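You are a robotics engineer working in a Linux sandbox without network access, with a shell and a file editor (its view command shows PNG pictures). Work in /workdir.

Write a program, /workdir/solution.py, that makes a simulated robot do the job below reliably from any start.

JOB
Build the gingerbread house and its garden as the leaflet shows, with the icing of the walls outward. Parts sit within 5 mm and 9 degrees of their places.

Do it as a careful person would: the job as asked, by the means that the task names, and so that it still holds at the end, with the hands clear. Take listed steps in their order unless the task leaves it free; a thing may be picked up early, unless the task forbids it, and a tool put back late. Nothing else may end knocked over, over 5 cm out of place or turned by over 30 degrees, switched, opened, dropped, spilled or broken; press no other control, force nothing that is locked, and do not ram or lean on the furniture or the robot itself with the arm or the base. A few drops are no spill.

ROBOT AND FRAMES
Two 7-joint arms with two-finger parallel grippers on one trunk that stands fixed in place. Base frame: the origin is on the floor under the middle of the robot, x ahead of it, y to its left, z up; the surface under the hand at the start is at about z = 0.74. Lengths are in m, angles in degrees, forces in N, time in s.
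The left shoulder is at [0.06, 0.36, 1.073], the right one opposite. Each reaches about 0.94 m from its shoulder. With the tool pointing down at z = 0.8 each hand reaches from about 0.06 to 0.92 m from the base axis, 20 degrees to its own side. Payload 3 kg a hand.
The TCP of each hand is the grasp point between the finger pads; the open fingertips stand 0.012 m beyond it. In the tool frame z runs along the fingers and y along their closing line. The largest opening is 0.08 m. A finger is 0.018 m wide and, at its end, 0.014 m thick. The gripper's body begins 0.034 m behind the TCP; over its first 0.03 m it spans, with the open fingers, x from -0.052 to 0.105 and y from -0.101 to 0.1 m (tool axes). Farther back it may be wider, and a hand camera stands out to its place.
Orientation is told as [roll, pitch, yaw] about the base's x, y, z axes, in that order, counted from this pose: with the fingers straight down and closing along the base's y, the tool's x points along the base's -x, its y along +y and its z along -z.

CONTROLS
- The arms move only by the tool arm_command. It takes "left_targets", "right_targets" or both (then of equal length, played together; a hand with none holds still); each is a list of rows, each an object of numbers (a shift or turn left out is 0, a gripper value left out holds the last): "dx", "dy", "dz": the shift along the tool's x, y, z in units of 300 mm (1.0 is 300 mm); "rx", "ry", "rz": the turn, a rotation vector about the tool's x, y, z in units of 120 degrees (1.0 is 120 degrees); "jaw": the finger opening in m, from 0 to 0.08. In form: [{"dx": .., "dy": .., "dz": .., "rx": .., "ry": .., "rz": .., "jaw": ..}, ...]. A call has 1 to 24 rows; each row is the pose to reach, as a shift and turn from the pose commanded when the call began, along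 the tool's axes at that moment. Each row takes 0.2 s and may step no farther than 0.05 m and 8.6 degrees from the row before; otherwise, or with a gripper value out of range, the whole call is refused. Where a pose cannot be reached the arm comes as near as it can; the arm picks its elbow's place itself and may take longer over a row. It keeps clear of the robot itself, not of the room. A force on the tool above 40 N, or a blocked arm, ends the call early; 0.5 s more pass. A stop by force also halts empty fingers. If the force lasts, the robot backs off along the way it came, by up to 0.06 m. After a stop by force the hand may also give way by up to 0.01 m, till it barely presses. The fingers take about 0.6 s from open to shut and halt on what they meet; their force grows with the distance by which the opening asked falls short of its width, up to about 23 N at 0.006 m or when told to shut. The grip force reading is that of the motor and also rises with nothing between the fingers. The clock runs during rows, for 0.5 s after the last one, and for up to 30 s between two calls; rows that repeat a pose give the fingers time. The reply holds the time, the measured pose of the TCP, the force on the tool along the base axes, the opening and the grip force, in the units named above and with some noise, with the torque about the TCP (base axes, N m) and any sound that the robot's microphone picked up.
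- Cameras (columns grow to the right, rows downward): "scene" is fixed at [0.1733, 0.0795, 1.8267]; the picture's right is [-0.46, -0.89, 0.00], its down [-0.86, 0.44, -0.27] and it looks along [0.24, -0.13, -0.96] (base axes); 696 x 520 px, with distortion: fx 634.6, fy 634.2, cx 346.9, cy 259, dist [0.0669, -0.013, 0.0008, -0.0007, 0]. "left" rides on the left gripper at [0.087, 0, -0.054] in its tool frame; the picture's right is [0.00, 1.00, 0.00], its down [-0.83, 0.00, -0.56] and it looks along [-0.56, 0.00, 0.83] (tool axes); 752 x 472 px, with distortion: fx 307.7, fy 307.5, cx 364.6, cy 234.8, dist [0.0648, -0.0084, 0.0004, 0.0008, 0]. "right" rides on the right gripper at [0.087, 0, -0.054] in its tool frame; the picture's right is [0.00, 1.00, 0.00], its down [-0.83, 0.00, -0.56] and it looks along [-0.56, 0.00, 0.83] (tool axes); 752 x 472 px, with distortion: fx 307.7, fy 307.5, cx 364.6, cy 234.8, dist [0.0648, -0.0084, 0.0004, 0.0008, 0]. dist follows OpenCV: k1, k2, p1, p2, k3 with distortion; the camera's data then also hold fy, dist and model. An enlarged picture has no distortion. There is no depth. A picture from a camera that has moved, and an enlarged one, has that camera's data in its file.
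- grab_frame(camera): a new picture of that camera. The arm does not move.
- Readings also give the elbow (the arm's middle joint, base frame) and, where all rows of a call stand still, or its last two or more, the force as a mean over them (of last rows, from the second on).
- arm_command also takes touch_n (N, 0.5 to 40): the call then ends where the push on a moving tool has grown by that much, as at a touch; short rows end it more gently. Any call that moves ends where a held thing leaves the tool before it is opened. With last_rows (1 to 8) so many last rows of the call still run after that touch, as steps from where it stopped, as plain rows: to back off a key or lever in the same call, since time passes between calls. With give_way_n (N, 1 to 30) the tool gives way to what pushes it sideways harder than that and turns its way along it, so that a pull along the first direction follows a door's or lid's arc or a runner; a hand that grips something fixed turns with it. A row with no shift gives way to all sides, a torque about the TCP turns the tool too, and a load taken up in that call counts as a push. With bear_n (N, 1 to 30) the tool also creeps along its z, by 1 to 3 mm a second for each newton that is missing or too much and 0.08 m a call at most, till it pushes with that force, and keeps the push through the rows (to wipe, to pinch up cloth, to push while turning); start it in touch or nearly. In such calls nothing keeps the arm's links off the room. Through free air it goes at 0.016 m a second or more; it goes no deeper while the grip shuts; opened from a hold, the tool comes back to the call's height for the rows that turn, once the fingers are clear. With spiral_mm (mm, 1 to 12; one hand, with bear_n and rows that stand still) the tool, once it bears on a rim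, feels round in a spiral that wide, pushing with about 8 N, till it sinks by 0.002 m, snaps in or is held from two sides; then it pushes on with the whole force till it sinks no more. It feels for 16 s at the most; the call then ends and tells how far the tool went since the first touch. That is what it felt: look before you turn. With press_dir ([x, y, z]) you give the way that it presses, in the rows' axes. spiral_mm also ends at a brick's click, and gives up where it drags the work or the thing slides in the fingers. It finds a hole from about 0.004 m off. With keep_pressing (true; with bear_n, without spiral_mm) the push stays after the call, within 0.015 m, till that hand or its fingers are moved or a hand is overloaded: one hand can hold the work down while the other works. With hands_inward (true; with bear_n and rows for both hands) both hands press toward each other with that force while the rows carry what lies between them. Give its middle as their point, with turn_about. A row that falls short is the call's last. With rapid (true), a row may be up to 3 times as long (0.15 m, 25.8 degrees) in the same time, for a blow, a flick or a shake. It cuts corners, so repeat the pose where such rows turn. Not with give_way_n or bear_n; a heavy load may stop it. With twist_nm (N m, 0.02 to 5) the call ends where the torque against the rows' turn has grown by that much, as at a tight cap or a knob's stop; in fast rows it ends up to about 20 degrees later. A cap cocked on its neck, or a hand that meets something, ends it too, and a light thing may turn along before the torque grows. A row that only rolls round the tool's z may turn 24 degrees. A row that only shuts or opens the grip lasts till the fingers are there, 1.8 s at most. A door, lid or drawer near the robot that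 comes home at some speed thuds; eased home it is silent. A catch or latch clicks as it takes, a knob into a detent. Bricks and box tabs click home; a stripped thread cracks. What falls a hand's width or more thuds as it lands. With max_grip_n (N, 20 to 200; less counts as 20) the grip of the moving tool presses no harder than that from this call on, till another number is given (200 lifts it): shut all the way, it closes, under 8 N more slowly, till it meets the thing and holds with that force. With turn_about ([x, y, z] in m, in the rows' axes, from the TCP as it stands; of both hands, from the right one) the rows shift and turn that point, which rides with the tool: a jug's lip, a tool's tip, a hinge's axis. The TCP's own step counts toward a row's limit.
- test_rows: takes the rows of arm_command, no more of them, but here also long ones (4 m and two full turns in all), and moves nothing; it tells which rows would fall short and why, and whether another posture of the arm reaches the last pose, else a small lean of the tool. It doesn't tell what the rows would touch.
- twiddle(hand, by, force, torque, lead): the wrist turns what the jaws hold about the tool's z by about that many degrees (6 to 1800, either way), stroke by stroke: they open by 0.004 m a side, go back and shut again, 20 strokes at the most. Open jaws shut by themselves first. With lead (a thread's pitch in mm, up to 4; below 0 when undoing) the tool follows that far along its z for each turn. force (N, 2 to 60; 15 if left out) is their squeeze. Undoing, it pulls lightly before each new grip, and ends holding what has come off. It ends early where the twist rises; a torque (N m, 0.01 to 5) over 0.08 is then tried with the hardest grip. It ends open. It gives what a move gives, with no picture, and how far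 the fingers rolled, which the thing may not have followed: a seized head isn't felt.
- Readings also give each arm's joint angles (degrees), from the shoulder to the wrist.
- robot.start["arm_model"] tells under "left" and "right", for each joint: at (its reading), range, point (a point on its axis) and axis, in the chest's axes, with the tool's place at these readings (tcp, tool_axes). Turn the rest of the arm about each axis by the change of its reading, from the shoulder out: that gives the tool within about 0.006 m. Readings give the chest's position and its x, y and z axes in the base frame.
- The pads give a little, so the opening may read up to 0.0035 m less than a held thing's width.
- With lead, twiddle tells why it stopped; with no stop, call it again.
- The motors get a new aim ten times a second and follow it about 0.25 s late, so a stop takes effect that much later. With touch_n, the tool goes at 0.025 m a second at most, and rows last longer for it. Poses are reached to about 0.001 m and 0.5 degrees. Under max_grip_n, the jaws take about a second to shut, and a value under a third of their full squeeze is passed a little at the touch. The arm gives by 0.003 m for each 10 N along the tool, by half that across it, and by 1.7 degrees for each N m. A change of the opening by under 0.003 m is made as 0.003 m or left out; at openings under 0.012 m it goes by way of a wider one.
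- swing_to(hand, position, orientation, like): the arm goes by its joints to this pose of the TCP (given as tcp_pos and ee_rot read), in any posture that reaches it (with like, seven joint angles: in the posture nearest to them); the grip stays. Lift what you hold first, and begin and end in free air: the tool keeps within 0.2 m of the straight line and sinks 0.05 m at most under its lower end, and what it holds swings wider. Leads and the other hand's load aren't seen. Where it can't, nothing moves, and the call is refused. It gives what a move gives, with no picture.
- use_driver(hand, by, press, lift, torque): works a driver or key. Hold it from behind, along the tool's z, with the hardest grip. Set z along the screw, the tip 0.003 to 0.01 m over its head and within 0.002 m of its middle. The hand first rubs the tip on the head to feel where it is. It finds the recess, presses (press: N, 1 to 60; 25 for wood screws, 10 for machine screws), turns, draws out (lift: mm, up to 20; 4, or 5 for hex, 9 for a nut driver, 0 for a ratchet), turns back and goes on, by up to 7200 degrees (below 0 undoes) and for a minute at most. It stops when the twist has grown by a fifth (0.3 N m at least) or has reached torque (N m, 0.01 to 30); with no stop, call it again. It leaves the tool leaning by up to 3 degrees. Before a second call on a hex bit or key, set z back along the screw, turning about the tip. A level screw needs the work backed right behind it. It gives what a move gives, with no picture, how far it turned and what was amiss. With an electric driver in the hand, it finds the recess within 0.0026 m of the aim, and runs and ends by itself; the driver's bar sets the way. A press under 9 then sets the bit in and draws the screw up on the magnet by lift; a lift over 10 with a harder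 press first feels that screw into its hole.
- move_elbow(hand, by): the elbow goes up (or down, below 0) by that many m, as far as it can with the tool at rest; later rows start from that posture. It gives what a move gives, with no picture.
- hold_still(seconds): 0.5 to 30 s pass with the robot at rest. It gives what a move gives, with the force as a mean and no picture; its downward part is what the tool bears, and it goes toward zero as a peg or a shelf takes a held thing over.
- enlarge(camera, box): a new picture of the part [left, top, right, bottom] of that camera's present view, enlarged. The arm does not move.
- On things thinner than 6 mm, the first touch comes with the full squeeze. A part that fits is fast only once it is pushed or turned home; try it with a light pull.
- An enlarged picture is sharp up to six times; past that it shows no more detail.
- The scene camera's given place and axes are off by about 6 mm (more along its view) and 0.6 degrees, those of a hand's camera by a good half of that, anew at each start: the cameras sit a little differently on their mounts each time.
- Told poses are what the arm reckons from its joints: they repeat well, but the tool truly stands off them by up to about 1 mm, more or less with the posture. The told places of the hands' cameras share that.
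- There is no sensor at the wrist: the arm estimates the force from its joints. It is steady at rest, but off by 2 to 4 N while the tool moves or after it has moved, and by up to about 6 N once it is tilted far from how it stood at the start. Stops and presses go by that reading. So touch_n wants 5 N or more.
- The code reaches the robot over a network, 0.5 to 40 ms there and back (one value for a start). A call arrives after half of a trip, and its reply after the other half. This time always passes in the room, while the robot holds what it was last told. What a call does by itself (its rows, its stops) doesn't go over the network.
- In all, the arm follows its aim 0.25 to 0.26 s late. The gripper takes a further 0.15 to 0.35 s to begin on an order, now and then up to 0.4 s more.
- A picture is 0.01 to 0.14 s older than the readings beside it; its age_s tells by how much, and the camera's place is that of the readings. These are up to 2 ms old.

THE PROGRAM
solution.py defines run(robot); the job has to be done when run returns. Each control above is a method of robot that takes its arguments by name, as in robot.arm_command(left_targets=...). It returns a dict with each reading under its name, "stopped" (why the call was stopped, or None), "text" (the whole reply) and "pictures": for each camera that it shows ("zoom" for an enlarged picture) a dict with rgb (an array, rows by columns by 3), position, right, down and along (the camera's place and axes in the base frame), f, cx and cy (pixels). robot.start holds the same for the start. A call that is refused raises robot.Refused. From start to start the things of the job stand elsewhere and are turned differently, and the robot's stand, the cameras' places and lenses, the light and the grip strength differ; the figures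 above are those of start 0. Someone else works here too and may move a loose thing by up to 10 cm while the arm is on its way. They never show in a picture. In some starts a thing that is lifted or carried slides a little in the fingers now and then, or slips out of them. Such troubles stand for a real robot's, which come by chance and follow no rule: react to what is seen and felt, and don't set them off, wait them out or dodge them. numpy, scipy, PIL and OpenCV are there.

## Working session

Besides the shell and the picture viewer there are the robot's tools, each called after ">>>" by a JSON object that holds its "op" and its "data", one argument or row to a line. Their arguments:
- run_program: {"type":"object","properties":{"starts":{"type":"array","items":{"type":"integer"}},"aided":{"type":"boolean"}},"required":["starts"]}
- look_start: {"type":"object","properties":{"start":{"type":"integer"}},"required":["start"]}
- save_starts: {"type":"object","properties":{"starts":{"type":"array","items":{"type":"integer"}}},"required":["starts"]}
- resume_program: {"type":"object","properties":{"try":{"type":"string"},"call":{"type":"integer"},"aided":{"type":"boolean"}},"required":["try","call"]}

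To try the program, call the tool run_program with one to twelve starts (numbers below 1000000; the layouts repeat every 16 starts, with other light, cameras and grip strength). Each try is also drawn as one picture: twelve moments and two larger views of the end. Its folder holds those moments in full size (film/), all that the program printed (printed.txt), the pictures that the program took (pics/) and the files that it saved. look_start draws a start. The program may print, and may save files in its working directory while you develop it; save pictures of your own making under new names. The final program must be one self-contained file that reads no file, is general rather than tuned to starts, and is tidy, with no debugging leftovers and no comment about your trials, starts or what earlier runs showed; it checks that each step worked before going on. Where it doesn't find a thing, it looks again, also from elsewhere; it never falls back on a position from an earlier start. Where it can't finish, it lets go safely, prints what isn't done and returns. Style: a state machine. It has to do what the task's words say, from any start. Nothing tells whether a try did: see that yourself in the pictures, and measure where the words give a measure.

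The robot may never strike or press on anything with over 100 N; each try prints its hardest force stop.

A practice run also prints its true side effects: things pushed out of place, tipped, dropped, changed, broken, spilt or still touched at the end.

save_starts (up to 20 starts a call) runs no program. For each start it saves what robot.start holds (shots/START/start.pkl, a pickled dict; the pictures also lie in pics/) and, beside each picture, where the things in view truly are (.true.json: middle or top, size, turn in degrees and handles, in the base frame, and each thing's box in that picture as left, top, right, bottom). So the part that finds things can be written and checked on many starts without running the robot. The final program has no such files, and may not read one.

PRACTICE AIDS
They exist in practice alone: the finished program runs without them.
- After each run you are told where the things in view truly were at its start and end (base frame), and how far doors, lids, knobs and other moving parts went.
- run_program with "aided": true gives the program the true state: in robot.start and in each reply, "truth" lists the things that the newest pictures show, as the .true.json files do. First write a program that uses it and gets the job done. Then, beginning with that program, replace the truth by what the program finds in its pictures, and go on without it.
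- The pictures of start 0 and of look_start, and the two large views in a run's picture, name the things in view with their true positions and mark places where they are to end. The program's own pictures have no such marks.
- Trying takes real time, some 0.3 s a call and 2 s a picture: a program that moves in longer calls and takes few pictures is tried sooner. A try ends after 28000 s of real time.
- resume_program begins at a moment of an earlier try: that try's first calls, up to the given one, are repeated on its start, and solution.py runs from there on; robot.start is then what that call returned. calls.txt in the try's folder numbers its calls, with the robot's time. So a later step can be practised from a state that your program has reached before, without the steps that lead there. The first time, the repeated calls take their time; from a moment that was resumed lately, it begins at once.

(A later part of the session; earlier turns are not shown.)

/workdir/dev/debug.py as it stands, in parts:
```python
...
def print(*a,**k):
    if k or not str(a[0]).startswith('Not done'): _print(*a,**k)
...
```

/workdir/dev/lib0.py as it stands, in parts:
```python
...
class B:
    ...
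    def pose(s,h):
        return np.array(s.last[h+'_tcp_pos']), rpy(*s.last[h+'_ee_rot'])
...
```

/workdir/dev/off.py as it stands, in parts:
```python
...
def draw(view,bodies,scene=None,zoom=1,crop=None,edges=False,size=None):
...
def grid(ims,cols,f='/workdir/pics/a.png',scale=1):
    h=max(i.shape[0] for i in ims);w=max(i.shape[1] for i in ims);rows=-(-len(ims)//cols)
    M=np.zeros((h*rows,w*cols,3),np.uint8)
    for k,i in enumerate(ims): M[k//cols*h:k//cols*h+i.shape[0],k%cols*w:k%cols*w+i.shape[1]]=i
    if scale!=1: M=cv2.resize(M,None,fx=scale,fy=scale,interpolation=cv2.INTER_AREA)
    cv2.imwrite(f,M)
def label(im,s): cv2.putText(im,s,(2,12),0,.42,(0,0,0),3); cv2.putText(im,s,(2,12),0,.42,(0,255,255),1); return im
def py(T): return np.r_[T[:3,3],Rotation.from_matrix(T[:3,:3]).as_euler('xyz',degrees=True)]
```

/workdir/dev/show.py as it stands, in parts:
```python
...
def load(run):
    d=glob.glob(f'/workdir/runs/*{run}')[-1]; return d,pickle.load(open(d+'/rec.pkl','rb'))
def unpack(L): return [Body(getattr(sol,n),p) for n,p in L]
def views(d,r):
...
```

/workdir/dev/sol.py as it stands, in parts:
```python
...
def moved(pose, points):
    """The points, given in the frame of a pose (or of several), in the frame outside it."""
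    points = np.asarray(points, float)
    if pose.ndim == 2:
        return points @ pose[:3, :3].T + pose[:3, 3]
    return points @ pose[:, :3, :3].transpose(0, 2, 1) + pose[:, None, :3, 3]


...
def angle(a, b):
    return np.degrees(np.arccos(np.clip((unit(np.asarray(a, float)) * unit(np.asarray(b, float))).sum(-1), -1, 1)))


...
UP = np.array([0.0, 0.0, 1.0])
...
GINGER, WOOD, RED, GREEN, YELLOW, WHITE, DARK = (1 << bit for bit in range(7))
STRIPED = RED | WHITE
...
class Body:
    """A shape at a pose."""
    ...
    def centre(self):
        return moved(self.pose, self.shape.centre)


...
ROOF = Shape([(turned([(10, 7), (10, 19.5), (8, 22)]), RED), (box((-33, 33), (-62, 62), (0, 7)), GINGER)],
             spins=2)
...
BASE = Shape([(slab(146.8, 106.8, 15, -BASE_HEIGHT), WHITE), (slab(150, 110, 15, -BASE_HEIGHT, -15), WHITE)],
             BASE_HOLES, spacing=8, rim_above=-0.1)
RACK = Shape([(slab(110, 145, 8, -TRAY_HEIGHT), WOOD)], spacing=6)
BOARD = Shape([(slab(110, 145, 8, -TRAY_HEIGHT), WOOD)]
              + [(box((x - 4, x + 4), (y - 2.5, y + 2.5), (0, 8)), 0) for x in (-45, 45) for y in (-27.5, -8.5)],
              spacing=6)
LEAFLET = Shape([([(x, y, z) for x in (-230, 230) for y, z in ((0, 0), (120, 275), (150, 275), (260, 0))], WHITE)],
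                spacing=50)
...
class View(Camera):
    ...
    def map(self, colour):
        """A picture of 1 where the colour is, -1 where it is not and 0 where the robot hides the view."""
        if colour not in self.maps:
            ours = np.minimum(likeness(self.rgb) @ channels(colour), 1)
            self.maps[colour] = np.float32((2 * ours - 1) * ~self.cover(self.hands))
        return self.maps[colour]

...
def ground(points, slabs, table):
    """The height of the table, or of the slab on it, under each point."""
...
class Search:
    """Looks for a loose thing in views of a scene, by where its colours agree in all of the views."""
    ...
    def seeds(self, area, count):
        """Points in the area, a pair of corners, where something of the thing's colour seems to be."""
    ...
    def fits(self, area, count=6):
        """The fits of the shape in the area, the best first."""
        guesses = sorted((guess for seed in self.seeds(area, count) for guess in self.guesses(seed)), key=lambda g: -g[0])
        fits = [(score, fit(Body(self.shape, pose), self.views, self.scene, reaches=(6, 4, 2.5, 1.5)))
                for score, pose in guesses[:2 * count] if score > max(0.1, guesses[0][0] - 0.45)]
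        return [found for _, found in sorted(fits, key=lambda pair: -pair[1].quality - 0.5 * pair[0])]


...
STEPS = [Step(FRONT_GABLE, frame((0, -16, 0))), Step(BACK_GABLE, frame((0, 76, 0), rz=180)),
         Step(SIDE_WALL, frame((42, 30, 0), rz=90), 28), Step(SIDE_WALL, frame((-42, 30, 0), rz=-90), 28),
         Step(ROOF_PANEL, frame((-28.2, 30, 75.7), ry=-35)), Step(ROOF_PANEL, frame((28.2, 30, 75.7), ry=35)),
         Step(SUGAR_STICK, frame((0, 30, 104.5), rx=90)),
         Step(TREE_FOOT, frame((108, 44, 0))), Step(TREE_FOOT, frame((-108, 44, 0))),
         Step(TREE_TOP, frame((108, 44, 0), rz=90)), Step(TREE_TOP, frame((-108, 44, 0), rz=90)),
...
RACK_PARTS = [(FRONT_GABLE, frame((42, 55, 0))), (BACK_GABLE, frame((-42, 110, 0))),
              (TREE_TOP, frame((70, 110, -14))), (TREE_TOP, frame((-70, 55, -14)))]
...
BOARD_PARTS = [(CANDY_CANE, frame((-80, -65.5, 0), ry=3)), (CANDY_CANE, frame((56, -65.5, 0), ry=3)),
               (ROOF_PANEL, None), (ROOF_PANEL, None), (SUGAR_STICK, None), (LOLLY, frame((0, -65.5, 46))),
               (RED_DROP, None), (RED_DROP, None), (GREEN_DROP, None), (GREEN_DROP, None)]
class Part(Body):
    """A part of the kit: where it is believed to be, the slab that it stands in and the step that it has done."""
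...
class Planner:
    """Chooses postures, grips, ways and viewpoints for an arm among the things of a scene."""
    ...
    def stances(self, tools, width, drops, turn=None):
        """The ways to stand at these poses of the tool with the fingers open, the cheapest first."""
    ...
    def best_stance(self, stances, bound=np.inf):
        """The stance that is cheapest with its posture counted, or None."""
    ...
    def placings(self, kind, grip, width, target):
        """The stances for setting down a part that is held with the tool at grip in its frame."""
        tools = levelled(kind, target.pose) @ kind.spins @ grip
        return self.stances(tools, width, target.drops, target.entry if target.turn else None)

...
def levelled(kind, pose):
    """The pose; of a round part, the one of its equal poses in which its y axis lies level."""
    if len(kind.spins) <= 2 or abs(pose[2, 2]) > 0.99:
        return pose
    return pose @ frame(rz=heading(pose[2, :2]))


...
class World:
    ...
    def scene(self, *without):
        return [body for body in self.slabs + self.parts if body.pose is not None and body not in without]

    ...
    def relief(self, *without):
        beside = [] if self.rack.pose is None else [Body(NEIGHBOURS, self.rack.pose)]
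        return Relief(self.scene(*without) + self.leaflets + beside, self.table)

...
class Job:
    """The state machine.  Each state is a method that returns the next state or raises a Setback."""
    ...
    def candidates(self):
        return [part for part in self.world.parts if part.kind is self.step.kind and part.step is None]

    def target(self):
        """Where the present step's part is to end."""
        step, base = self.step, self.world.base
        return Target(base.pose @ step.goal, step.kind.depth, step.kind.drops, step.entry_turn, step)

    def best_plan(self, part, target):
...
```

>>> {"op": "run_program", "data": {
  "starts": [40,41,42,43,44,45,46,47]
}}

```text
start 40: the program ran to its end; ended at 105 s after 62 calls; force stops 0; side effects: none; picture: runs/022_start40/film.png
truly, at the start (base frame, m): iced house base middle [0.577, 0.043, 0.75], turned 18.0 degrees; back gable middle [0.698, 0.363, 0.798], turned -90.0 degrees; front gable middle [0.642, 0.279, 0.798], turned -90.0 degrees; side wall middle [0.588, 0.375, 0.781], turned -90.0 degrees; side wall middle [0.587, 0.269, 0.781], turned -90.0 degrees; lower tree half middle [0.533, 0.375, 0.783], turned -90.0 degrees; gingerbread fence middle [0.478, 0.375, 0.767], turned -90.0 degrees; lower tree half middle [0.532, 0.269, 0.783], turned -90.0 degrees; gingerbread fence middle [0.477, 0.269, 0.767], turned -90.0 degrees; upper tree half middle [0.697, 0.251, 0.782], turned -90.0 degrees; roof panel middle [0.669, -0.215, 0.769], turned -90.0 degrees; candy cane middle [0.531, -0.201, 0.782], turned -90.0 degrees; upper tree half middle [0.643, 0.391, 0.782], turned -90.0 degrees; roof panel middle [0.676, -0.335, 0.769], turned 25.0 degrees; candy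 cane middle [0.531, -0.337, 0.782], turned -90.0 degrees; sugar stick middle [0.596, -0.131, 0.747], turned -1.0 degrees
truly, at the end (base frame, m): iced house base middle [0.577, 0.043, 0.75], turned 18.0 degrees; back gable middle [0.698, 0.363, 0.798], turned -90.0 degrees; front gable middle [0.642, 0.279, 0.798], turned -90.0 degrees; side wall middle [0.588, 0.375, 0.781], turned -90.0 degrees; side wall middle [0.587, 0.269, 0.781], turned -90.0 degrees; lower tree half middle [0.533, 0.375, 0.783], turned -90.0 degrees; gingerbread fence middle [0.478, 0.375, 0.767], turned -90.0 degrees; lower tree half middle [0.532, 0.269, 0.783], turned -90.0 degrees; gingerbread fence middle [0.477, 0.269, 0.767], turned -90.0 degrees; upper tree half middle [0.697, 0.251, 0.782], turned -90.0 degrees; roof panel middle [0.669, -0.215, 0.769], turned -90.0 degrees; candy cane middle [0.531, -0.201, 0.782], turned -90.0 degrees; upper tree half middle [0.643, 0.391, 0.782], turned -90.0 degrees; roof panel middle [0.676, -0.335, 0.769], turned 25.0 degrees; candy cane middle [0.531, -0.337, 0.782], turned -90.0 degrees; sugar stick middle [0.596, -0.131, 0.747], turned -1.0 degrees

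start 41: the program ran to its end; ended at 105 s after 62 calls; force stops 0; side effects: none; picture: runs/022_start41/film.png
truly, at the start (base frame, m): iced house base middle [0.425, -0.02, 0.75], turned 14.0 degrees; back gable middle [0.546, 0.319, 0.798], turned -89.0 degrees; front gable middle [0.493, 0.233, 0.798], turned -89.0 degrees; side wall middle [0.435, 0.327, 0.781], turned -89.0 degrees; side wall middle [0.438, 0.221, 0.781], turned -89.0 degrees; lower tree half middle [0.38, 0.325, 0.783], turned -89.0 degrees; gingerbread fence middle [0.325, 0.324, 0.767], turned -89.0 degrees; lower tree half middle [0.383, 0.219, 0.783], turned -89.0 degrees; gingerbread fence middle [0.328, 0.218, 0.767], turned -89.0 degrees; upper tree half middle [0.548, 0.207, 0.782], turned -89.0 degrees; roof panel middle [0.51, -0.274, 0.769], turned -92.0 degrees; candy cane middle [0.373, -0.255, 0.782], turned -92.0 degrees; upper tree half middle [0.49, 0.345, 0.782], turned -89.0 degrees; roof panel middle [0.527, -0.395, 0.769], turned 14.0 degrees; candy cane middle [0.369, -0.391, 0.782], turned -92.0 degrees; sugar stick middle [0.419, -0.323, 0.765], turned -92.0 degrees
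truly, at the end (base frame, m): iced house base middle [0.425, -0.02, 0.75], turned 14.0 degrees; back gable middle [0.546, 0.319, 0.798], turned -89.0 degrees; front gable middle [0.493, 0.233, 0.798], turned -89.0 degrees; side wall middle [0.435, 0.327, 0.781], turned -89.0 degrees; side wall middle [0.438, 0.221, 0.781], turned -89.0 degrees; lower tree half middle [0.38, 0.325, 0.783], turned -89.0 degrees; gingerbread fence middle [0.325, 0.324, 0.767], turned -89.0 degrees; lower tree half middle [0.383, 0.219, 0.783], turned -89.0 degrees; gingerbread fence middle [0.328, 0.218, 0.767], turned -89.0 degrees; upper tree half middle [0.548, 0.207, 0.782], turned -89.0 degrees; roof panel middle [0.51, -0.274, 0.769], turned -92.0 degrees; candy cane middle [0.373, -0.255, 0.782], turned -92.0 degrees; upper tree half middle [0.49, 0.345, 0.782], turned -89.0 degrees; roof panel middle [0.527, -0.395, 0.769], turned 14.0 degrees; candy cane middle [0.369, -0.391, 0.782], turned -92.0 degrees; sugar stick middle [0.419, -0.323, 0.765], turned -92.0 degrees

start 42: the program ran to its end; ended at 98 s after 61 calls; force stops 0; side effects: none; picture: runs/022_start42/film.png
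truly, at the start (base frame, m): iced house base middle [0.515, 0.03, 0.75], turned -90.0 degrees; back gable middle [0.605, 0.367, 0.798], turned -90.0 degrees; front gable middle [0.55, 0.283, 0.798], turned -90.0 degrees; side wall middle [0.495, 0.378, 0.781], turned -90.0 degrees; side wall middle [0.495, 0.272, 0.781], turned -90.0 degrees; lower tree half middle [0.44, 0.378, 0.783], turned -90.0 degrees; gingerbread fence middle [0.385, 0.378, 0.767], turned -90.0 degrees; lower tree half middle [0.44, 0.272, 0.783], turned -90.0 degrees; gingerbread fence middle [0.385, 0.272, 0.767], turned -90.0 degrees; upper tree half middle [0.605, 0.255, 0.782], turned -90.0 degrees; roof panel middle [0.567, -0.213, 0.769], turned -90.0 degrees; candy cane middle [0.429, -0.198, 0.782], turned -90.0 degrees; upper tree half middle [0.55, 0.395, 0.782], turned -90.0 degrees; roof panel middle [0.585, -0.322, 0.769], turned -123.0 degrees; candy cane middle [0.429, -0.334, 0.782], turned -90.0 degrees; sugar stick middle [0.477, -0.265, 0.765], turned -90.0 degrees
truly, at the end (base frame, m): iced house base middle [0.515, 0.03, 0.75], turned -90.0 degrees; back gable middle [0.605, 0.367, 0.798], turned -90.0 degrees; front gable middle [0.55, 0.283, 0.798], turned -90.0 degrees; side wall middle [0.495, 0.378, 0.781], turned -90.0 degrees; side wall middle [0.495, 0.272, 0.781], turned -90.0 degrees; lower tree half middle [0.44, 0.378, 0.783], turned -90.0 degrees; gingerbread fence middle [0.385, 0.378, 0.767], turned -90.0 degrees; lower tree half middle [0.44, 0.272, 0.783], turned -90.0 degrees; gingerbread fence middle [0.385, 0.272, 0.767], turned -90.0 degrees; upper tree half middle [0.605, 0.255, 0.782], turned -90.0 degrees; roof panel middle [0.567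, -0.213, 0.769], turned -90.0 degrees; candy cane middle [0.429, -0.198, 0.782], turned -90.0 degrees; upper tree half middle [0.55, 0.395, 0.782], turned -90.0 degrees; roof panel middle [0.585, -0.322, 0.769], turned -123.0 degrees; candy cane middle [0.429, -0.334, 0.782], turned -90.0 degrees; sugar stick middle [0.477, -0.265, 0.765], turned -90.0 degrees

start 43: the program ran to its end; ended at 98 s after 61 calls; force stops 0; side effects: none; picture: runs/022_start43/film.png
truly, at the start (base frame, m): iced house base middle [0.567, -0.053, 0.75], turned 91.0 degrees; back gable middle [0.655, 0.267, 0.798], turned -90.0 degrees; front gable middle [0.6, 0.183, 0.798], turned -90.0 degrees; side wall middle [0.545, 0.278, 0.781], turned -90.0 degrees; side wall middle [0.545, 0.172, 0.781], turned -90.0 degrees; lower tree half middle [0.49, 0.278, 0.783], turned -90.0 degrees; gingerbread fence middle [0.435, 0.278, 0.767], turned -90.0 degrees; lower tree half middle [0.49, 0.172, 0.783], turned -90.0 degrees; gingerbread fence middle [0.435, 0.172, 0.767], turned -90.0 degrees; upper tree half middle [0.655, 0.155, 0.782], turned -90.0 degrees; roof panel middle [0.625, -0.291, 0.769], turned 144.0 degrees; candy cane middle [0.476, -0.306, 0.782], turned -92.0 degrees; upper tree half middle [0.6, 0.295, 0.782], turned -90.0 degrees; roof panel middle [0.611, -0.428, 0.769], turned -91.0 degrees; candy cane middle [0.473, -0.442, 0.782], turned -91.0 degrees; sugar stick middle [0.522, -0.374, 0.765], turned -91.0 degrees
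truly, at the end (base frame, m): iced house base middle [0.567, -0.053, 0.75], turned 91.0 degrees; back gable middle [0.655, 0.267, 0.798], turned -90.0 degrees; front gable middle [0.6, 0.183, 0.798], turned -90.0 degrees; side wall middle [0.545, 0.278, 0.781], turned -90.0 degrees; side wall middle [0.545, 0.172, 0.781], turned -90.0 degrees; lower tree half middle [0.49, 0.278, 0.783], turned -90.0 degrees; gingerbread fence middle [0.435, 0.278, 0.767], turned -90.0 degrees; lower tree half middle [0.49, 0.172, 0.783], turned -90.0 degrees; gingerbread fence middle [0.435, 0.172, 0.767], turned -90.0 degrees; upper tree half middle [0.655, 0.155, 0.782], turned -90.0 degrees; roof panel middle [0.625, -0.291, 0.769], turned 144.0 degrees; candy cane middle [0.476, -0.306, 0.782], turned -92.0 degrees; upper tree half middle [0.6, 0.295, 0.782], turned -90.0 degrees; roof panel middle [0.611, -0.428, 0.769], turned -91.0 degrees; candy cane middle [0.473, -0.442, 0.782], turned -91.0 degrees; sugar stick middle [0.522, -0.374, 0.765], turned -91.0 degrees

start 44: the program ran to its end; ended at 93 s after 60 calls; force stops 0; side effects: none; picture: runs/022_start44/film.png
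truly, at the start (base frame, m): iced house base middle [0.615, -0.01, 0.75], turned -85.0 degrees; back gable middle [0.687, 0.32, 0.798], turned -91.0 degrees; front gable middle [0.631, 0.237, 0.798], turned -91.0 degrees; side wall middle [0.577, 0.332, 0.781], turned -91.0 degrees; side wall middle [0.576, 0.226, 0.781], turned -91.0 degrees; lower tree half middle [0.522, 0.333, 0.783], turned -91.0 degrees; gingerbread fence middle [0.467, 0.333, 0.767], turned -91.0 degrees; lower tree half middle [0.521, 0.227, 0.783], turned -91.0 degrees; gingerbread fence middle [0.466, 0.227, 0.767], turned -91.0 degrees; upper tree half middle [0.686, 0.208, 0.782], turned -91.0 degrees; roof panel middle [0.648, -0.351, 0.769], turned 4.0 degrees; candy cane middle [0.529, -0.248, 0.782], turned -90.0 degrees; upper tree half middle [0.632, 0.349, 0.782], turned -91.0 degrees; roof panel middle [0.747, -0.378, 0.767], turned 5.0 degrees; candy cane middle [0.529, -0.384, 0.782], turned -90.0 degrees; sugar stick middle [0.577, -0.315, 0.765], turned -90.0 degrees
truly, at the end (base frame, m): iced house base middle [0.615, -0.01, 0.75], turned -85.0 degrees; back gable middle [0.687, 0.32, 0.798], turned -91.0 degrees; front gable middle [0.631, 0.237, 0.798], turned -91.0 degrees; side wall middle [0.577, 0.332, 0.781], turned -91.0 degrees; side wall middle [0.576, 0.226, 0.781], turned -91.0 degrees; lower tree half middle [0.522, 0.333, 0.783], turned -91.0 degrees; gingerbread fence middle [0.467, 0.333, 0.767], turned -91.0 degrees; lower tree half middle [0.521, 0.227, 0.783], turned -91.0 degrees; gingerbread fence middle [0.466, 0.227, 0.767], turned -91.0 degrees; upper tree half middle [0.686, 0.208, 0.782], turned -91.0 degrees; roof panel middle [0.648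, -0.351, 0.769], turned 4.0 degrees; candy cane middle [0.529, -0.248, 0.782], turned -90.0 degrees; upper tree half middle [0.632, 0.349, 0.782], turned -91.0 degrees; roof panel middle [0.747, -0.378, 0.767], turned 5.0 degrees; candy cane middle [0.529, -0.384, 0.782], turned -90.0 degrees; sugar stick middle [0.577, -0.315, 0.765], turned -90.0 degrees

start 45: the program ran to its end; ended at 105 s after 62 calls; force stops 0; side effects: none; picture: runs/022_start45/film.png
truly, at the start (base frame, m): iced house base middle [0.565, 0.08, 0.75], turned -90.0 degrees; back gable middle [0.647, 0.416, 0.798], turned -96.0 degrees; front gable middle [0.584, 0.338, 0.798], turned -96.0 degrees; side wall middle [0.539, 0.438, 0.781], turned -96.0 degrees; side wall middle [0.528, 0.333, 0.781], turned -96.0 degrees; lower tree half middle [0.484, 0.444, 0.783], turned -96.0 degrees; gingerbread fence middle [0.43, 0.449, 0.767], turned -96.0 degrees; lower tree half middle [0.474, 0.338, 0.783], turned -96.0 degrees; gingerbread fence middle [0.419, 0.344, 0.767], turned -96.0 degrees; upper tree half middle [0.636, 0.304, 0.782], turned -96.0 degrees; roof panel middle [0.597, -0.147, 0.769], turned 90.0 degrees; candy cane middle [0.459, -0.154, 0.782], turned -92.0 degrees; upper tree half middle [0.596, 0.449, 0.782], turned -96.0 degrees; roof panel middle [0.614, -0.295, 0.769], turned 0.0 degrees; candy cane middle [0.455, -0.29, 0.782], turned -91.0 degrees; sugar stick middle [0.505, -0.222, 0.765], turned -92.0 degrees
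truly, at the end (base frame, m): iced house base middle [0.565, 0.08, 0.75], turned -90.0 degrees; back gable middle [0.647, 0.416, 0.798], turned -96.0 degrees; front gable middle [0.584, 0.338, 0.798], turned -96.0 degrees; side wall middle [0.539, 0.438, 0.781], turned -96.0 degrees; side wall middle [0.528, 0.333, 0.781], turned -96.0 degrees; lower tree half middle [0.484, 0.444, 0.783], turned -96.0 degrees; gingerbread fence middle [0.43, 0.449, 0.767], turned -96.0 degrees; lower tree half middle [0.474, 0.338, 0.783], turned -96.0 degrees; gingerbread fence middle [0.419, 0.344, 0.767], turned -96.0 degrees; upper tree half middle [0.636, 0.304, 0.782], turned -96.0 degrees; roof panel middle [0.597, -0.147, 0.769], turned 90.0 degrees; candy cane middle [0.459, -0.154, 0.782], turned -92.0 degrees; upper tree half middle [0.596, 0.449, 0.782], turned -96.0 degrees; roof panel middle [0.614, -0.295, 0.769], turned 0.0 degrees; candy cane middle [0.455, -0.29, 0.782], turned -91.0 degrees; sugar stick middle [0.505, -0.222, 0.765], turned -92.0 degrees

start 46: the program ran to its end; ended at 95 s after 61 calls; force stops 0; side effects: none; picture: runs/022_start46/film.png
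truly, at the start (base frame, m): iced house base middle [0.478, -0.104, 0.75], turned -88.0 degrees; back gable middle [0.555, 0.217, 0.798], turned -90.0 degrees; front gable middle [0.5, 0.133, 0.798], turned -90.0 degrees; side wall middle [0.445, 0.228, 0.781], turned -90.0 degrees; side wall middle [0.445, 0.122, 0.781], turned -90.0 degrees; lower tree half middle [0.39, 0.228, 0.783], turned -90.0 degrees; gingerbread fence middle [0.335, 0.228, 0.767], turned -90.0 degrees; lower tree half middle [0.39, 0.122, 0.783], turned -90.0 degrees; gingerbread fence middle [0.335, 0.122, 0.767], turned -90.0 degrees; upper tree half middle [0.555, 0.105, 0.782], turned -90.0 degrees; roof panel middle [0.491, -0.369, 0.769], turned -89.0 degrees; candy cane middle [0.353, -0.357, 0.782], turned -89.0 degrees; upper tree half middle [0.5, 0.245, 0.782], turned -90.0 degrees; roof panel middle [0.577, -0.481, 0.767], turned -97.0 degrees; candy cane middle [0.355, -0.493, 0.782], turned -89.0 degrees; sugar stick middle [0.402, -0.423, 0.765], turned -89.0 degrees
truly, at the end (base frame, m): iced house base middle [0.478, -0.104, 0.75], turned -88.0 degrees; back gable middle [0.555, 0.217, 0.798], turned -90.0 degrees; front gable middle [0.5, 0.133, 0.798], turned -90.0 degrees; side wall middle [0.445, 0.228, 0.781], turned -90.0 degrees; side wall middle [0.445, 0.122, 0.781], turned -90.0 degrees; lower tree half middle [0.39, 0.228, 0.783], turned -90.0 degrees; gingerbread fence middle [0.335, 0.228, 0.767], turned -90.0 degrees; lower tree half middle [0.39, 0.122, 0.783], turned -90.0 degrees; gingerbread fence middle [0.335, 0.122, 0.767], turned -90.0 degrees; upper tree half middle [0.555, 0.105, 0.782], turned -90.0 degrees; roof panel middle [0.491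, -0.369, 0.769], turned -89.0 degrees; candy cane middle [0.353, -0.357, 0.782], turned -89.0 degrees; upper tree half middle [0.5, 0.245, 0.782], turned -90.0 degrees; roof panel middle [0.577, -0.481, 0.767], turned -97.0 degrees; candy cane middle [0.355, -0.493, 0.782], turned -89.0 degrees; sugar stick middle [0.402, -0.423, 0.765], turned -89.0 degrees

start 47: the program ran to its end; ended at 102 s after 61 calls; force stops 0; side effects: none; picture: runs/022_start47/film.png
truly, at the start (base frame, m): iced house base middle [0.533, 0.035, 0.75], turned -95.0 degrees; back gable middle [0.599, 0.363, 0.798], turned -92.0 degrees; front gable middle [0.541, 0.281, 0.798], turned -92.0 degrees; side wall middle [0.489, 0.377, 0.781], turned -92.0 degrees; side wall middle [0.486, 0.271, 0.781], turned -92.0 degrees; lower tree half middle [0.434, 0.379, 0.783], turned -92.0 degrees; gingerbread fence middle [0.379, 0.381, 0.767], turned -92.0 degrees; lower tree half middle [0.431, 0.273, 0.783], turned -92.0 degrees; gingerbread fence middle [0.376, 0.275, 0.767], turned -92.0 degrees; upper tree half middle [0.596, 0.251, 0.782], turned -92.0 degrees; roof panel middle [0.571, -0.234, 0.769], turned -95.0 degrees; candy cane middle [0.434, -0.207, 0.782], turned -95.0 degrees; upper tree half middle [0.545, 0.393, 0.782], turned -92.0 degrees; roof panel middle [0.561, -0.338, 0.769], turned -95.0 degrees; candy cane middle [0.422, -0.343, 0.782], turned -95.0 degrees; sugar stick middle [0.476, -0.278, 0.765], turned -95.0 degrees
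truly, at the end (base frame, m): iced house base middle [0.533, 0.035, 0.75], turned -95.0 degrees; back gable middle [0.599, 0.363, 0.798], turned -92.0 degrees; front gable middle [0.541, 0.281, 0.798], turned -92.0 degrees; side wall middle [0.489, 0.377, 0.781], turned -92.0 degrees; side wall middle [0.486, 0.271, 0.781], turned -92.0 degrees; lower tree half middle [0.434, 0.379, 0.783], turned -92.0 degrees; gingerbread fence middle [0.379, 0.381, 0.767], turned -92.0 degrees; lower tree half middle [0.431, 0.273, 0.783], turned -92.0 degrees; gingerbread fence middle [0.376, 0.275, 0.767], turned -92.0 degrees; upper tree half middle [0.596, 0.251, 0.782], turned -92.0 degrees; roof panel middle [0.571, -0.234, 0.769], turned -95.0 degrees; candy cane middle [0.434, -0.207, 0.782], turned -95.0 degrees; upper tree half middle [0.545, 0.393, 0.782], turned -92.0 degrees; roof panel middle [0.561, -0.338, 0.769], turned -95.0 degrees; candy cane middle [0.422, -0.343, 0.782], turned -95.0 degrees; sugar stick middle [0.476, -0.278, 0.765], turned -95.0 degrees
```

```bash
cd /workdir; cat > dev/sim.py <<'EOF'
"""offline worlds from the survey-only runs 021/022"""
from off import *
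import glob,sol
class Fake:
    class Refused(Exception): pass
def world(lay):
    d=glob.glob(f'/workdir/runs/02[12]_start{32+lay}')[0]; R=pickle.load(open(d+'/rec.pkl','rb'))
    r=Fake(); r.start=R['start']; j=Job(r); w=j.world
    for s,(n,p) in zip(w.slabs,R['slabs']): s.pose=p
    w.leaflets=[Body(LEAFLET,p) for n,p in R['leaflets']]
    kinds={k.name:k for k,_ in RACK_PARTS+BOARD_PARTS}
    for i,((n,p,_),h) in enumerate(zip(R['parts'],R['homes'])):
        w.parts.append(Part(kinds[n],(w.rack if i<10 else w.board) if h else None,p))
    return j
def topview(w,size=1.0,x=(250,800),y=(-650,250)):
    im=np.zeros((int((x[1]-x[0])*size),int((y[1]-y[0])*size),3),np.uint8)+40
    col={GINGER:(30,80,160),WOOD:(120,170,210),RED:(0,0,255),GREEN:(0,200,0),YELLOW:(0,230,255),WHITE:(230,230,230),STRIPED:(200,120,255),0:(60,60,60),DARK:(0,0,0)}
    P=[(moved(b.pose,c),k) for b in w.leaflets+w.scene() for c,k in zip(b.shape.pieces,b.shape.colours)]
    for c,k in sorted(P,key=lambda e:e[0][:,2].max()):
        cv2.fillConvexPoly(im,cv2.convexHull(np.int32(np.c_[y[1]-c[:,1],x[1]-c[:,0]]*size)),col[k])
    return im
if __name__=='__main__':
    ims=[]
    for lay in range(16):
        w=world(lay).world; ims.append(label(topview(w,.5,(250,800),(-620,180)),str(lay)))
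        print(lay,[p.kind.name for p in w.parts if p.pose is None],[f'{p.kind.name[:3]}:{p.centre[2]-740:.0f}/{angle(p.pose[:3,2],UP):.0f}' for p in w.parts[14:] if p.pose is not None])
    grid(ims,4)
EOF
cd dev; python sim.py
```

```text
0 [] ['sug:7/90', 'lol:41/2', 'red:19/43', 'red:28/0', 'gre:28/0', 'gre:28/0']
1 [] ['sug:24/90', 'lol:41/1', 'red:9/92', 'red:23/38', 'gre:28/180', 'gre:28/0']
2 [] ['sug:24/90', 'lol:7/92', 'red:28/0', 'red:11/3', 'gre:14/149', 'gre:10/0']
3 [] ['sug:23/90', 'lol:6/89', 'red:27/0', 'red:10/0', 'gre:27/0', 'gre:10/0']
4 [] ['sug:25/90', 'lol:11/78', 'red:10/0', 'red:28/0', 'gre:28/0', 'gre:10/0']
5 [] ['sug:7/90', 'lol:5/84', 'red:10/0', 'red:27/0', 'gre:27/0', 'gre:27/0']
6 [] ['sug:24/90', 'lol:5/90', 'red:10/0', 'red:10/0', 'gre:28/0', 'gre:28/0']
7 ['roof panel'] ['sug:24/90', 'lol:40/1', 'red:11/141', 'red:10/0', 'gre:9/92', 'gre:10/0']
8 [] ['sug:7/90', 'lol:20/57', 'red:10/0', 'red:10/0', 'gre:27/0', 'gre:27/0']
9 [] ['sug:25/90', 'lol:6/90', 'red:11/0', 'red:28/0', 'gre:28/0', 'gre:10/0']
10 [] ['sug:24/90', 'lol:22/57', 'red:10/0', 'red:10/0', 'gre:10/0', 'gre:27/0']
11 [] ['sug:25/90', 'lol:5/90', 'red:28/0', 'red:28/0', 'gre:9/92', 'gre:19/44']
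12 [] ['sug:25/90', 'lol:40/2', 'red:28/0', 'red:28/0', 'gre:13/35', 'gre:9/167']
13 [] ['sug:25/90', 'lol:41/1', 'red:10/0', 'red:10/0', 'gre:28/0', 'gre:10/0']
14 ['roof panel'] ['sug:24/90', 'lol:5/90', 'red:27/0', 'red:9/92', 'gre:27/0', 'gre:10/0']
15 [] ['sug:25/90', 'lol:6/90', 'red:18/45', 'red:9/92', 'gre:28/0', 'gre:28/0']
```

View /workdir/pics/a.png

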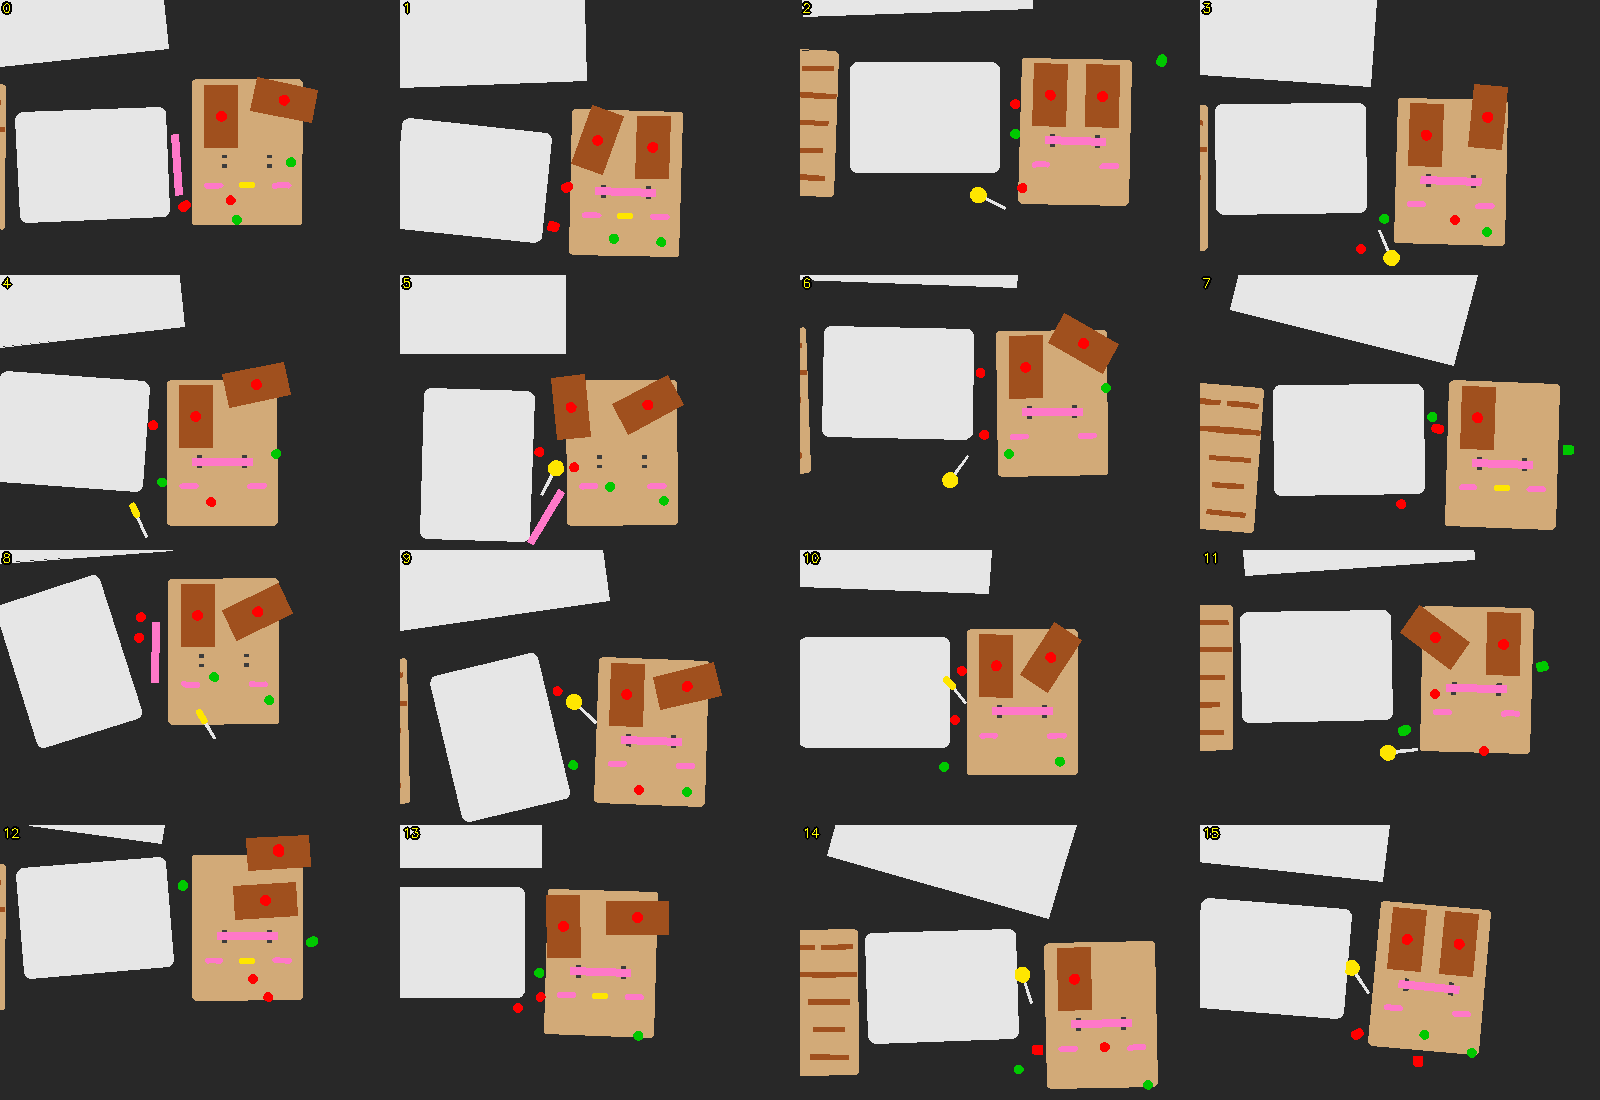

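```bash
cd /workdir/dev; grep -n "ROOF" ../runs/021_start39/log.txt ../runs/022_start46/log.txt | cut -c1-200; cat > t5.py <<'EOF'
from show import *
ims=[]
for run in ('021_start39','022_start46'):
    d,R=load(run); r=R['rec'][-1]; V=views(d,r); sc=unpack(r['scene'])
    slabs=[b for b in sc if b.shape in(BASE,RACK,BOARD)]
    mid=slabs[2].pose[:3,3]
    area=np.r_[mid[:2]-260,743],np.r_[mid[:2]+260,820]
    S=Search(ROOF,V,sc,lambda p:ground(p,slabs,740.))
    print(S.seeds(area,6))
    F=S.fits(area)
    for f in F[:4]: print(f.quality,py(f.pose))
    for v in V: ims.append(draw(v,[Body(ROOF,F[0].pose)] if F else [],sc))
grid(ims,3,scale=.7)
EOF
python t5.py
```

```text
../runs/021_start39/log.txt:40:   #38 refine ROOF v[53, 57, 60] q=0.84/0.88 d=[  0.1  -0.1  -0.3   0.8   0.1 180. ]
../runs/022_start46/log.txt:40:   #38 refine ROOF v[53, 57, 60] q=0.89/0.94 d=[-0.3  0.2 -0.7  0.4 -0.5 -0.2]
[array([ 575.9 , -501.05,  779.  ]), array([ 671.9 , -249.05,  783.  ]), array([ 663.9 , -261.05,  799.  ]), array([ 655.9 , -277.05,  819.  ]), array([ 651.9 , -269.05,  799.  ]), array([ 671.9 , -241.05,  771.  ])]
0.7863919652590761 [ 583.85 -504.23  756.4    15.43   13.39   65.44]
0.34998963093315333 [ 586.92 -493.3   792.75 -121.68   28.99  128.5 ]
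0.27804994133844885 [ 591.69 -495.68  796.85 -169.12   60.03   70.47]
0.27351186991230564 [ 573.02 -512.62  775.04  -35.62  -58.28 -109.8 ]
[array([ 572.13, -478.13,  771.  ]), array([ 568.13, -482.13,  787.  ]), array([ 648.13, -266.13,  799.  ]), array([ 656.13, -250.13,  779.  ]), array([ 576.13, -478.13,  755.  ]), array([ 640.13, -282.13,  819.  ])]
0.9290337548128282 [ 574.8  -481.21  756.25   14.46    1.8    83.73]
0.6575330896892736 [ 574.14 -481.75  757.05   14.77    2.81   84.12]
0.7279304088473276 [ 595.62 -481.14  751.67 -156.31   -1.72   86.01]
0.6102235523228425 [ 577.45 -478.98  771.85 -166.43   18.76   86.88]
```

View /workdir/pics/a.png

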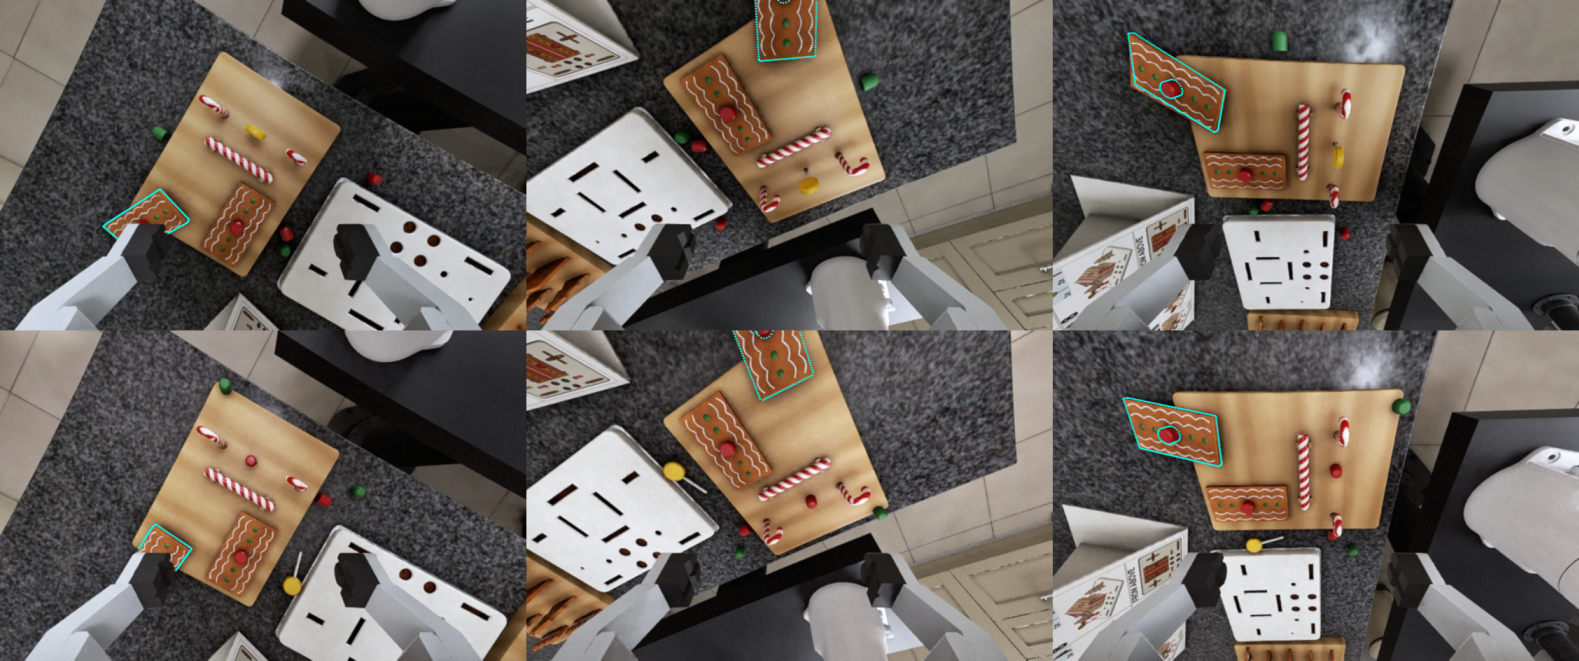

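```bash
cd /workdir/dev; cat > t6.py <<'EOF'
from sim import *
from multiprocessing import Pool
def one(lay):
    j=world(lay); w=j.world; out=[]
    for k,step in enumerate(STEPS):
        j.step=step; t=time.process_time()
        parts=[p for p in j.candidates() if p.pose is not None]
        if not parts: out.append('?'); w.parts.append(Part(step.kind,w.base,j.target().pose)); w.parts[-1].step=step; continue
        if k<4 or 7<=k<=8 or k>17 and 0: 
            p=parts[0]
        else:
            plans=[j.best_plan(p,j.target()) for p in parts]; i=np.argmin([q.cost if q else 99 for q in plans]); p=parts[i]; q=plans[i]
            out.append(f'{k}:'+(f'{q.arm.name[0]}{q.cost:.1f}' if q else 'NONE')+(f'({time.process_time()-t:.0f}s)' if time.process_time()-t>8 else ''))
        p.pose,p.slab,p.step=j.target().pose,w.base,step
    print(lay,' '.join(out),flush=True)
if __name__=='__main__':
    with Pool(2) as P: P.map(one,[int(a) for a in sys.argv[1:]] or range(16),1)
EOF
time OMP_NUM_THREADS=1 OPENBLAS_NUM_THREADS=1 python t6.py
```

```text
1 4:r1.3 5:r1.8 6:NONE 9:l2.4 10:l2.4 11:r1.8 12:l8.2 13:r7.8 14:r7.0 15:r7.2 16:NONE 17:NONE 18:l3.2 19:r7.6
0 4:r1.1 5:r1.5 6:NONE 9:l2.4 10:l2.4 11:r1.2 12:r7.5 13:r7.3 14:r7.2 15:r7.3 16:r4.8 17:r7.0 18:l2.6 19:l6.0
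2 4:r1.1 5:r1.3 6:r4.4 9:l2.6 10:l2.2 11:NONE 12:r7.0 13:r6.9 14:r7.2 15:NONE 16:r10.6 17:r8.4 18:l2.7 19:l4.7
3 4:r1.2 5:r1.5 6:r4.7 9:l2.4 10:l2.4 11:NONE 12:r5.0 13:r7.7 14:r7.2 15:r7.3 16:r4.3 17:r4.9 18:l2.9 19:r4.7
4 4:r1.2 5:r1.6 6:r5.1 9:l2.4 10:l2.4 11:NONE 12:r8.2 13:r7.6 14:r7.1 15:r7.1 16:r10.4 17:r8.1 18:l3.3 19:r7.2
6 4:r1.3 5:r1.3 6:r5.5 9:l2.5 10:l2.2 11:l8.1 12:r7.0 13:r6.8 14:r9.8 15:r7.3 16:r2.9 17:r3.5 18:l2.6 19:l4.8
5 4:r1.0 5:r1.5 6:NONE 9:l2.4 10:l2.4 11:NONE 12:r4.6 13:r8.3 14:r6.9 15:r6.8 16:r4.7 17:r8.5 18:r3.8 19:r4.4
7 4:r1.2 ? 6:NONE 9:l2.5 10:l2.4 11:r1.9 12:r7.9 13:r8.4 14:l8.2 15:NONE 16:NONE 17:NONE 18:l2.8 19:r3.8
8 4:r1.5 5:NONE 6:r5.9 9:l2.1 10:l2.2 11:r2.9 12:r6.7 13:r7.0 14:r7.2 15:r6.9 16:r2.9 17:r3.2 18:l3.2 19:l4.0
9 4:r1.7 5:r1.2 6:r5.1 9:l2.2 10:l2.5 11:NONE 12:r8.2 13:NONE 14:r7.1 15:r7.0 16:r4.4 17:r3.4 18:l3.1 19:r5.6
10 4:r1.3 5:r1.4 6:r4.2 9:l2.3 10:l2.3 11:l3.9 12:r4.5 13:r7.0 14:r9.6 15:r7.2 16:r3.4 17:NONE 18:l2.7 19:l5.5
11 4:r1.4 5:r1.1 6:r4.2 9:l2.2 10:l2.5 11:NONE 12:r6.8 13:r7.0 14:r7.1 15:r7.1 16:NONE 17:r3.6 18:l2.6 19:r4.4
12 4:r1.4 5:r2.1 6:NONE 9:l2.6 10:l2.2 11:r1.1 12:r6.9 13:r6.6 14:r7.2 15:r7.5 16:NONE 17:r3.4 18:l2.6 19:l4.5
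13 4:l1.5 5:r1.3 6:NONE 9:l2.3 10:l2.3 11:r1.4 12:r4.4 13:r6.7 14:r7.9 15:r7.2 16:r8.5 17:r10.9 18:l2.9 19:l4.4
14 4:r1.2 ? 6:r5.1 9:l2.5 10:l2.4 11:NONE 12:l7.9 13:r8.2 14:r7.4 15:r7.6 16:l3.3 17:NONE 18:l2.7 19:r3.8
15 4:r1.4 5:r1.5 6:r4.3 9:l2.3 10:l2.3 11:NONE 12:r7.9 13:r7.0 14:r7.0 15:r7.1 16:r4.8 17:NONE 18:l2.8 19:l5.5
real	2m27.732s
user	4m39.389s
sys	0m2.017s
```

```bash
cd /workdir/dev; cat > t7.py <<'EOF'
from sim import *
def upto(lay,k):
    j=world(lay); w=j.world
    for step in STEPS[:k]:
        j.step=step; parts=[p for p in j.candidates() if p.pose is not None]
        if not parts: w.parts.append(Part(step.kind,w.base,j.target().pose)); parts=w.parts[-1:]
        p=parts[0]; p.pose,p.slab,p.step=j.target().pose,w.base,step
    j.step=STEPS[k]; return j
if __name__=='__main__':
  for a in sys.argv[1:]:
    lay,k=map(int,a.split(':')); j=upto(lay,k); w=j.world
    for p in j.candidates():
      if p.pose is None: continue
      print('==',lay,k,p.kind.name,py(p.pose).round())
      rel=w.relief(p)
      for arm in w.arms[::-1]:
        pl=Planner(arm,rel); rows=[]
        for h in p.kind.holds:
            a=pl.stances(levelled(p.kind,p.pose)@p.kind.spins@h.tool,h.width,((0,0),)); b=pl.placings(p.kind,h.tool,h.width,j.target())
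            A=pl.best_stance(a); B=pl.best_stance(b)
            rows.append([s.cost if s else 99 for s in (a and a[0],A,b and b[0],B)])
        rows=np.array(rows); print(arm.name,'n pick geo/reach, place geo/reach',(rows<99).sum(0),'min',rows.min(0),'both geo',((rows[:,0]<99)&(rows[:,2]<99)).sum())
EOF
python t7.py 2:11 3:11 4:11 5:11 9:11 11:11 14:11 15:11 8:5 9:13 0:6 5:6
```

```text
== 2 11 lollipop [ 410. -177.  746.   92.   13.  154.]
right n pick geo/reach, place geo/reach [  0   0 140  88] min [99.   99.    0.    0.44] both geo 0
left n pick geo/reach, place geo/reach [  0   0 140 104] min [99.   99.    0.    0.26] both geo 0
== 3 11 lollipop [ 284. -203.  746.   89.  -15.  -66.]
right n pick geo/reach, place geo/reach [  0   0 140  88] min [99.   99.    0.    0.49] both geo 0
left n pick geo/reach, place geo/reach [  0   0 140 106] min [99.   99.    0.    0.36] both geo 0
== 4 11 lollipop [329. -90. 755.  -0.  78.  24.]
right n pick geo/reach, place geo/reach [  0   0 140  86] min [99.   99.    0.    0.56] both geo 0
left n pick geo/reach, place geo/reach [  0   0 140 118] min [99.   99.    0.    0.37] both geo 0
== 5 11 lollipop [ 413. -132.  747.  -84.  -14. -120.]
right n pick geo/reach, place geo/reach [  0   0 126  84] min [99.   99.    0.    0.48] both geo 0
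left n pick geo/reach, place geo/reach [  0   0 126 120] min [99.   99.    0.    0.41] both geo 0
== 9 11 lollipop [ 496. -168.  746.   90.    0.  136.]
right n pick geo/reach, place geo/reach [ 20  20 136 100] min [0.33 0.7  0.   0.8 ] both geo 0
left n pick geo/reach, place geo/reach [ 20  20 136 106] min [0.33 0.79 0.   0.66] both geo 0
== 11 11 lollipop [ 395. -196.  745.   90.    0. -174.]
right n pick geo/reach, place geo/reach [ 20  20 140  92] min [0.39 1.55 0.   0.25] both geo 0
left n pick geo/reach, place geo/reach [ 20  20 140  12] min [0.39 0.81 0.   0.86] both geo 0
== 14 11 lollipop [ 501. -264.  745.   90.    0.  108.]
right n pick geo/reach, place geo/reach [  0   0 140  94] min [99.   99.    0.    0.39] both geo 0
left n pick geo/reach, place geo/reach [  0   0 140  94] min [99.   99.    0.    0.32] both geo 0
== 15 11 lollipop [ 515. -123.  746.   90.    0.  123.]
right n pick geo/reach, place geo/reach [  0   0 140  86] min [99.  99.   0.   0.6] both geo 0
left n pick geo/reach, place geo/reach [  0   0 140 118] min [99.   99.    0.    0.31] both geo 0
== 8 5 roof panel [ 670. -215.  758.    0.    0.  -90.]
right n pick geo/reach, place geo/reach [4 4 4 0] min [ 0.    0.25  0.49 99.  ] both geo 4
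left n pick geo/reach, place geo/reach [4 0 4 4] min [ 0.   99.    0.49  0.78] both geo 4
== 9 13 candy cane [ 368. -378.  759.   -0.    3.  -91.]
right n pick geo/reach, place geo/reach [30 16  2  2] min [0.   1.71 5.25 5.58] both geo 2
left n pick geo/reach, place geo/reach [30 12  2  2] min [0.   0.82 5.25 5.67] both geo 2
== 0 6 sugar stick [ 470. -173.  747. -161.   90. -157.]
right n pick geo/reach, place geo/reach [ 0  0 12 12] min [99.   99.    0.61  0.9 ] both geo 0
left n pick geo/reach, place geo/reach [ 0  0 12 12] min [99.   99.    0.61  0.92] both geo 0
== 5 6 sugar stick [ 316. -112.  747.  179.   90.  -31.]
right n pick geo/reach, place geo/reach [ 0  0 12  6] min [99.   99.    0.6   0.88] both geo 0
left n pick geo/reach, place geo/reach [ 0  0 12  6] min [99.   99.    0.6   0.86] both geo 0
```

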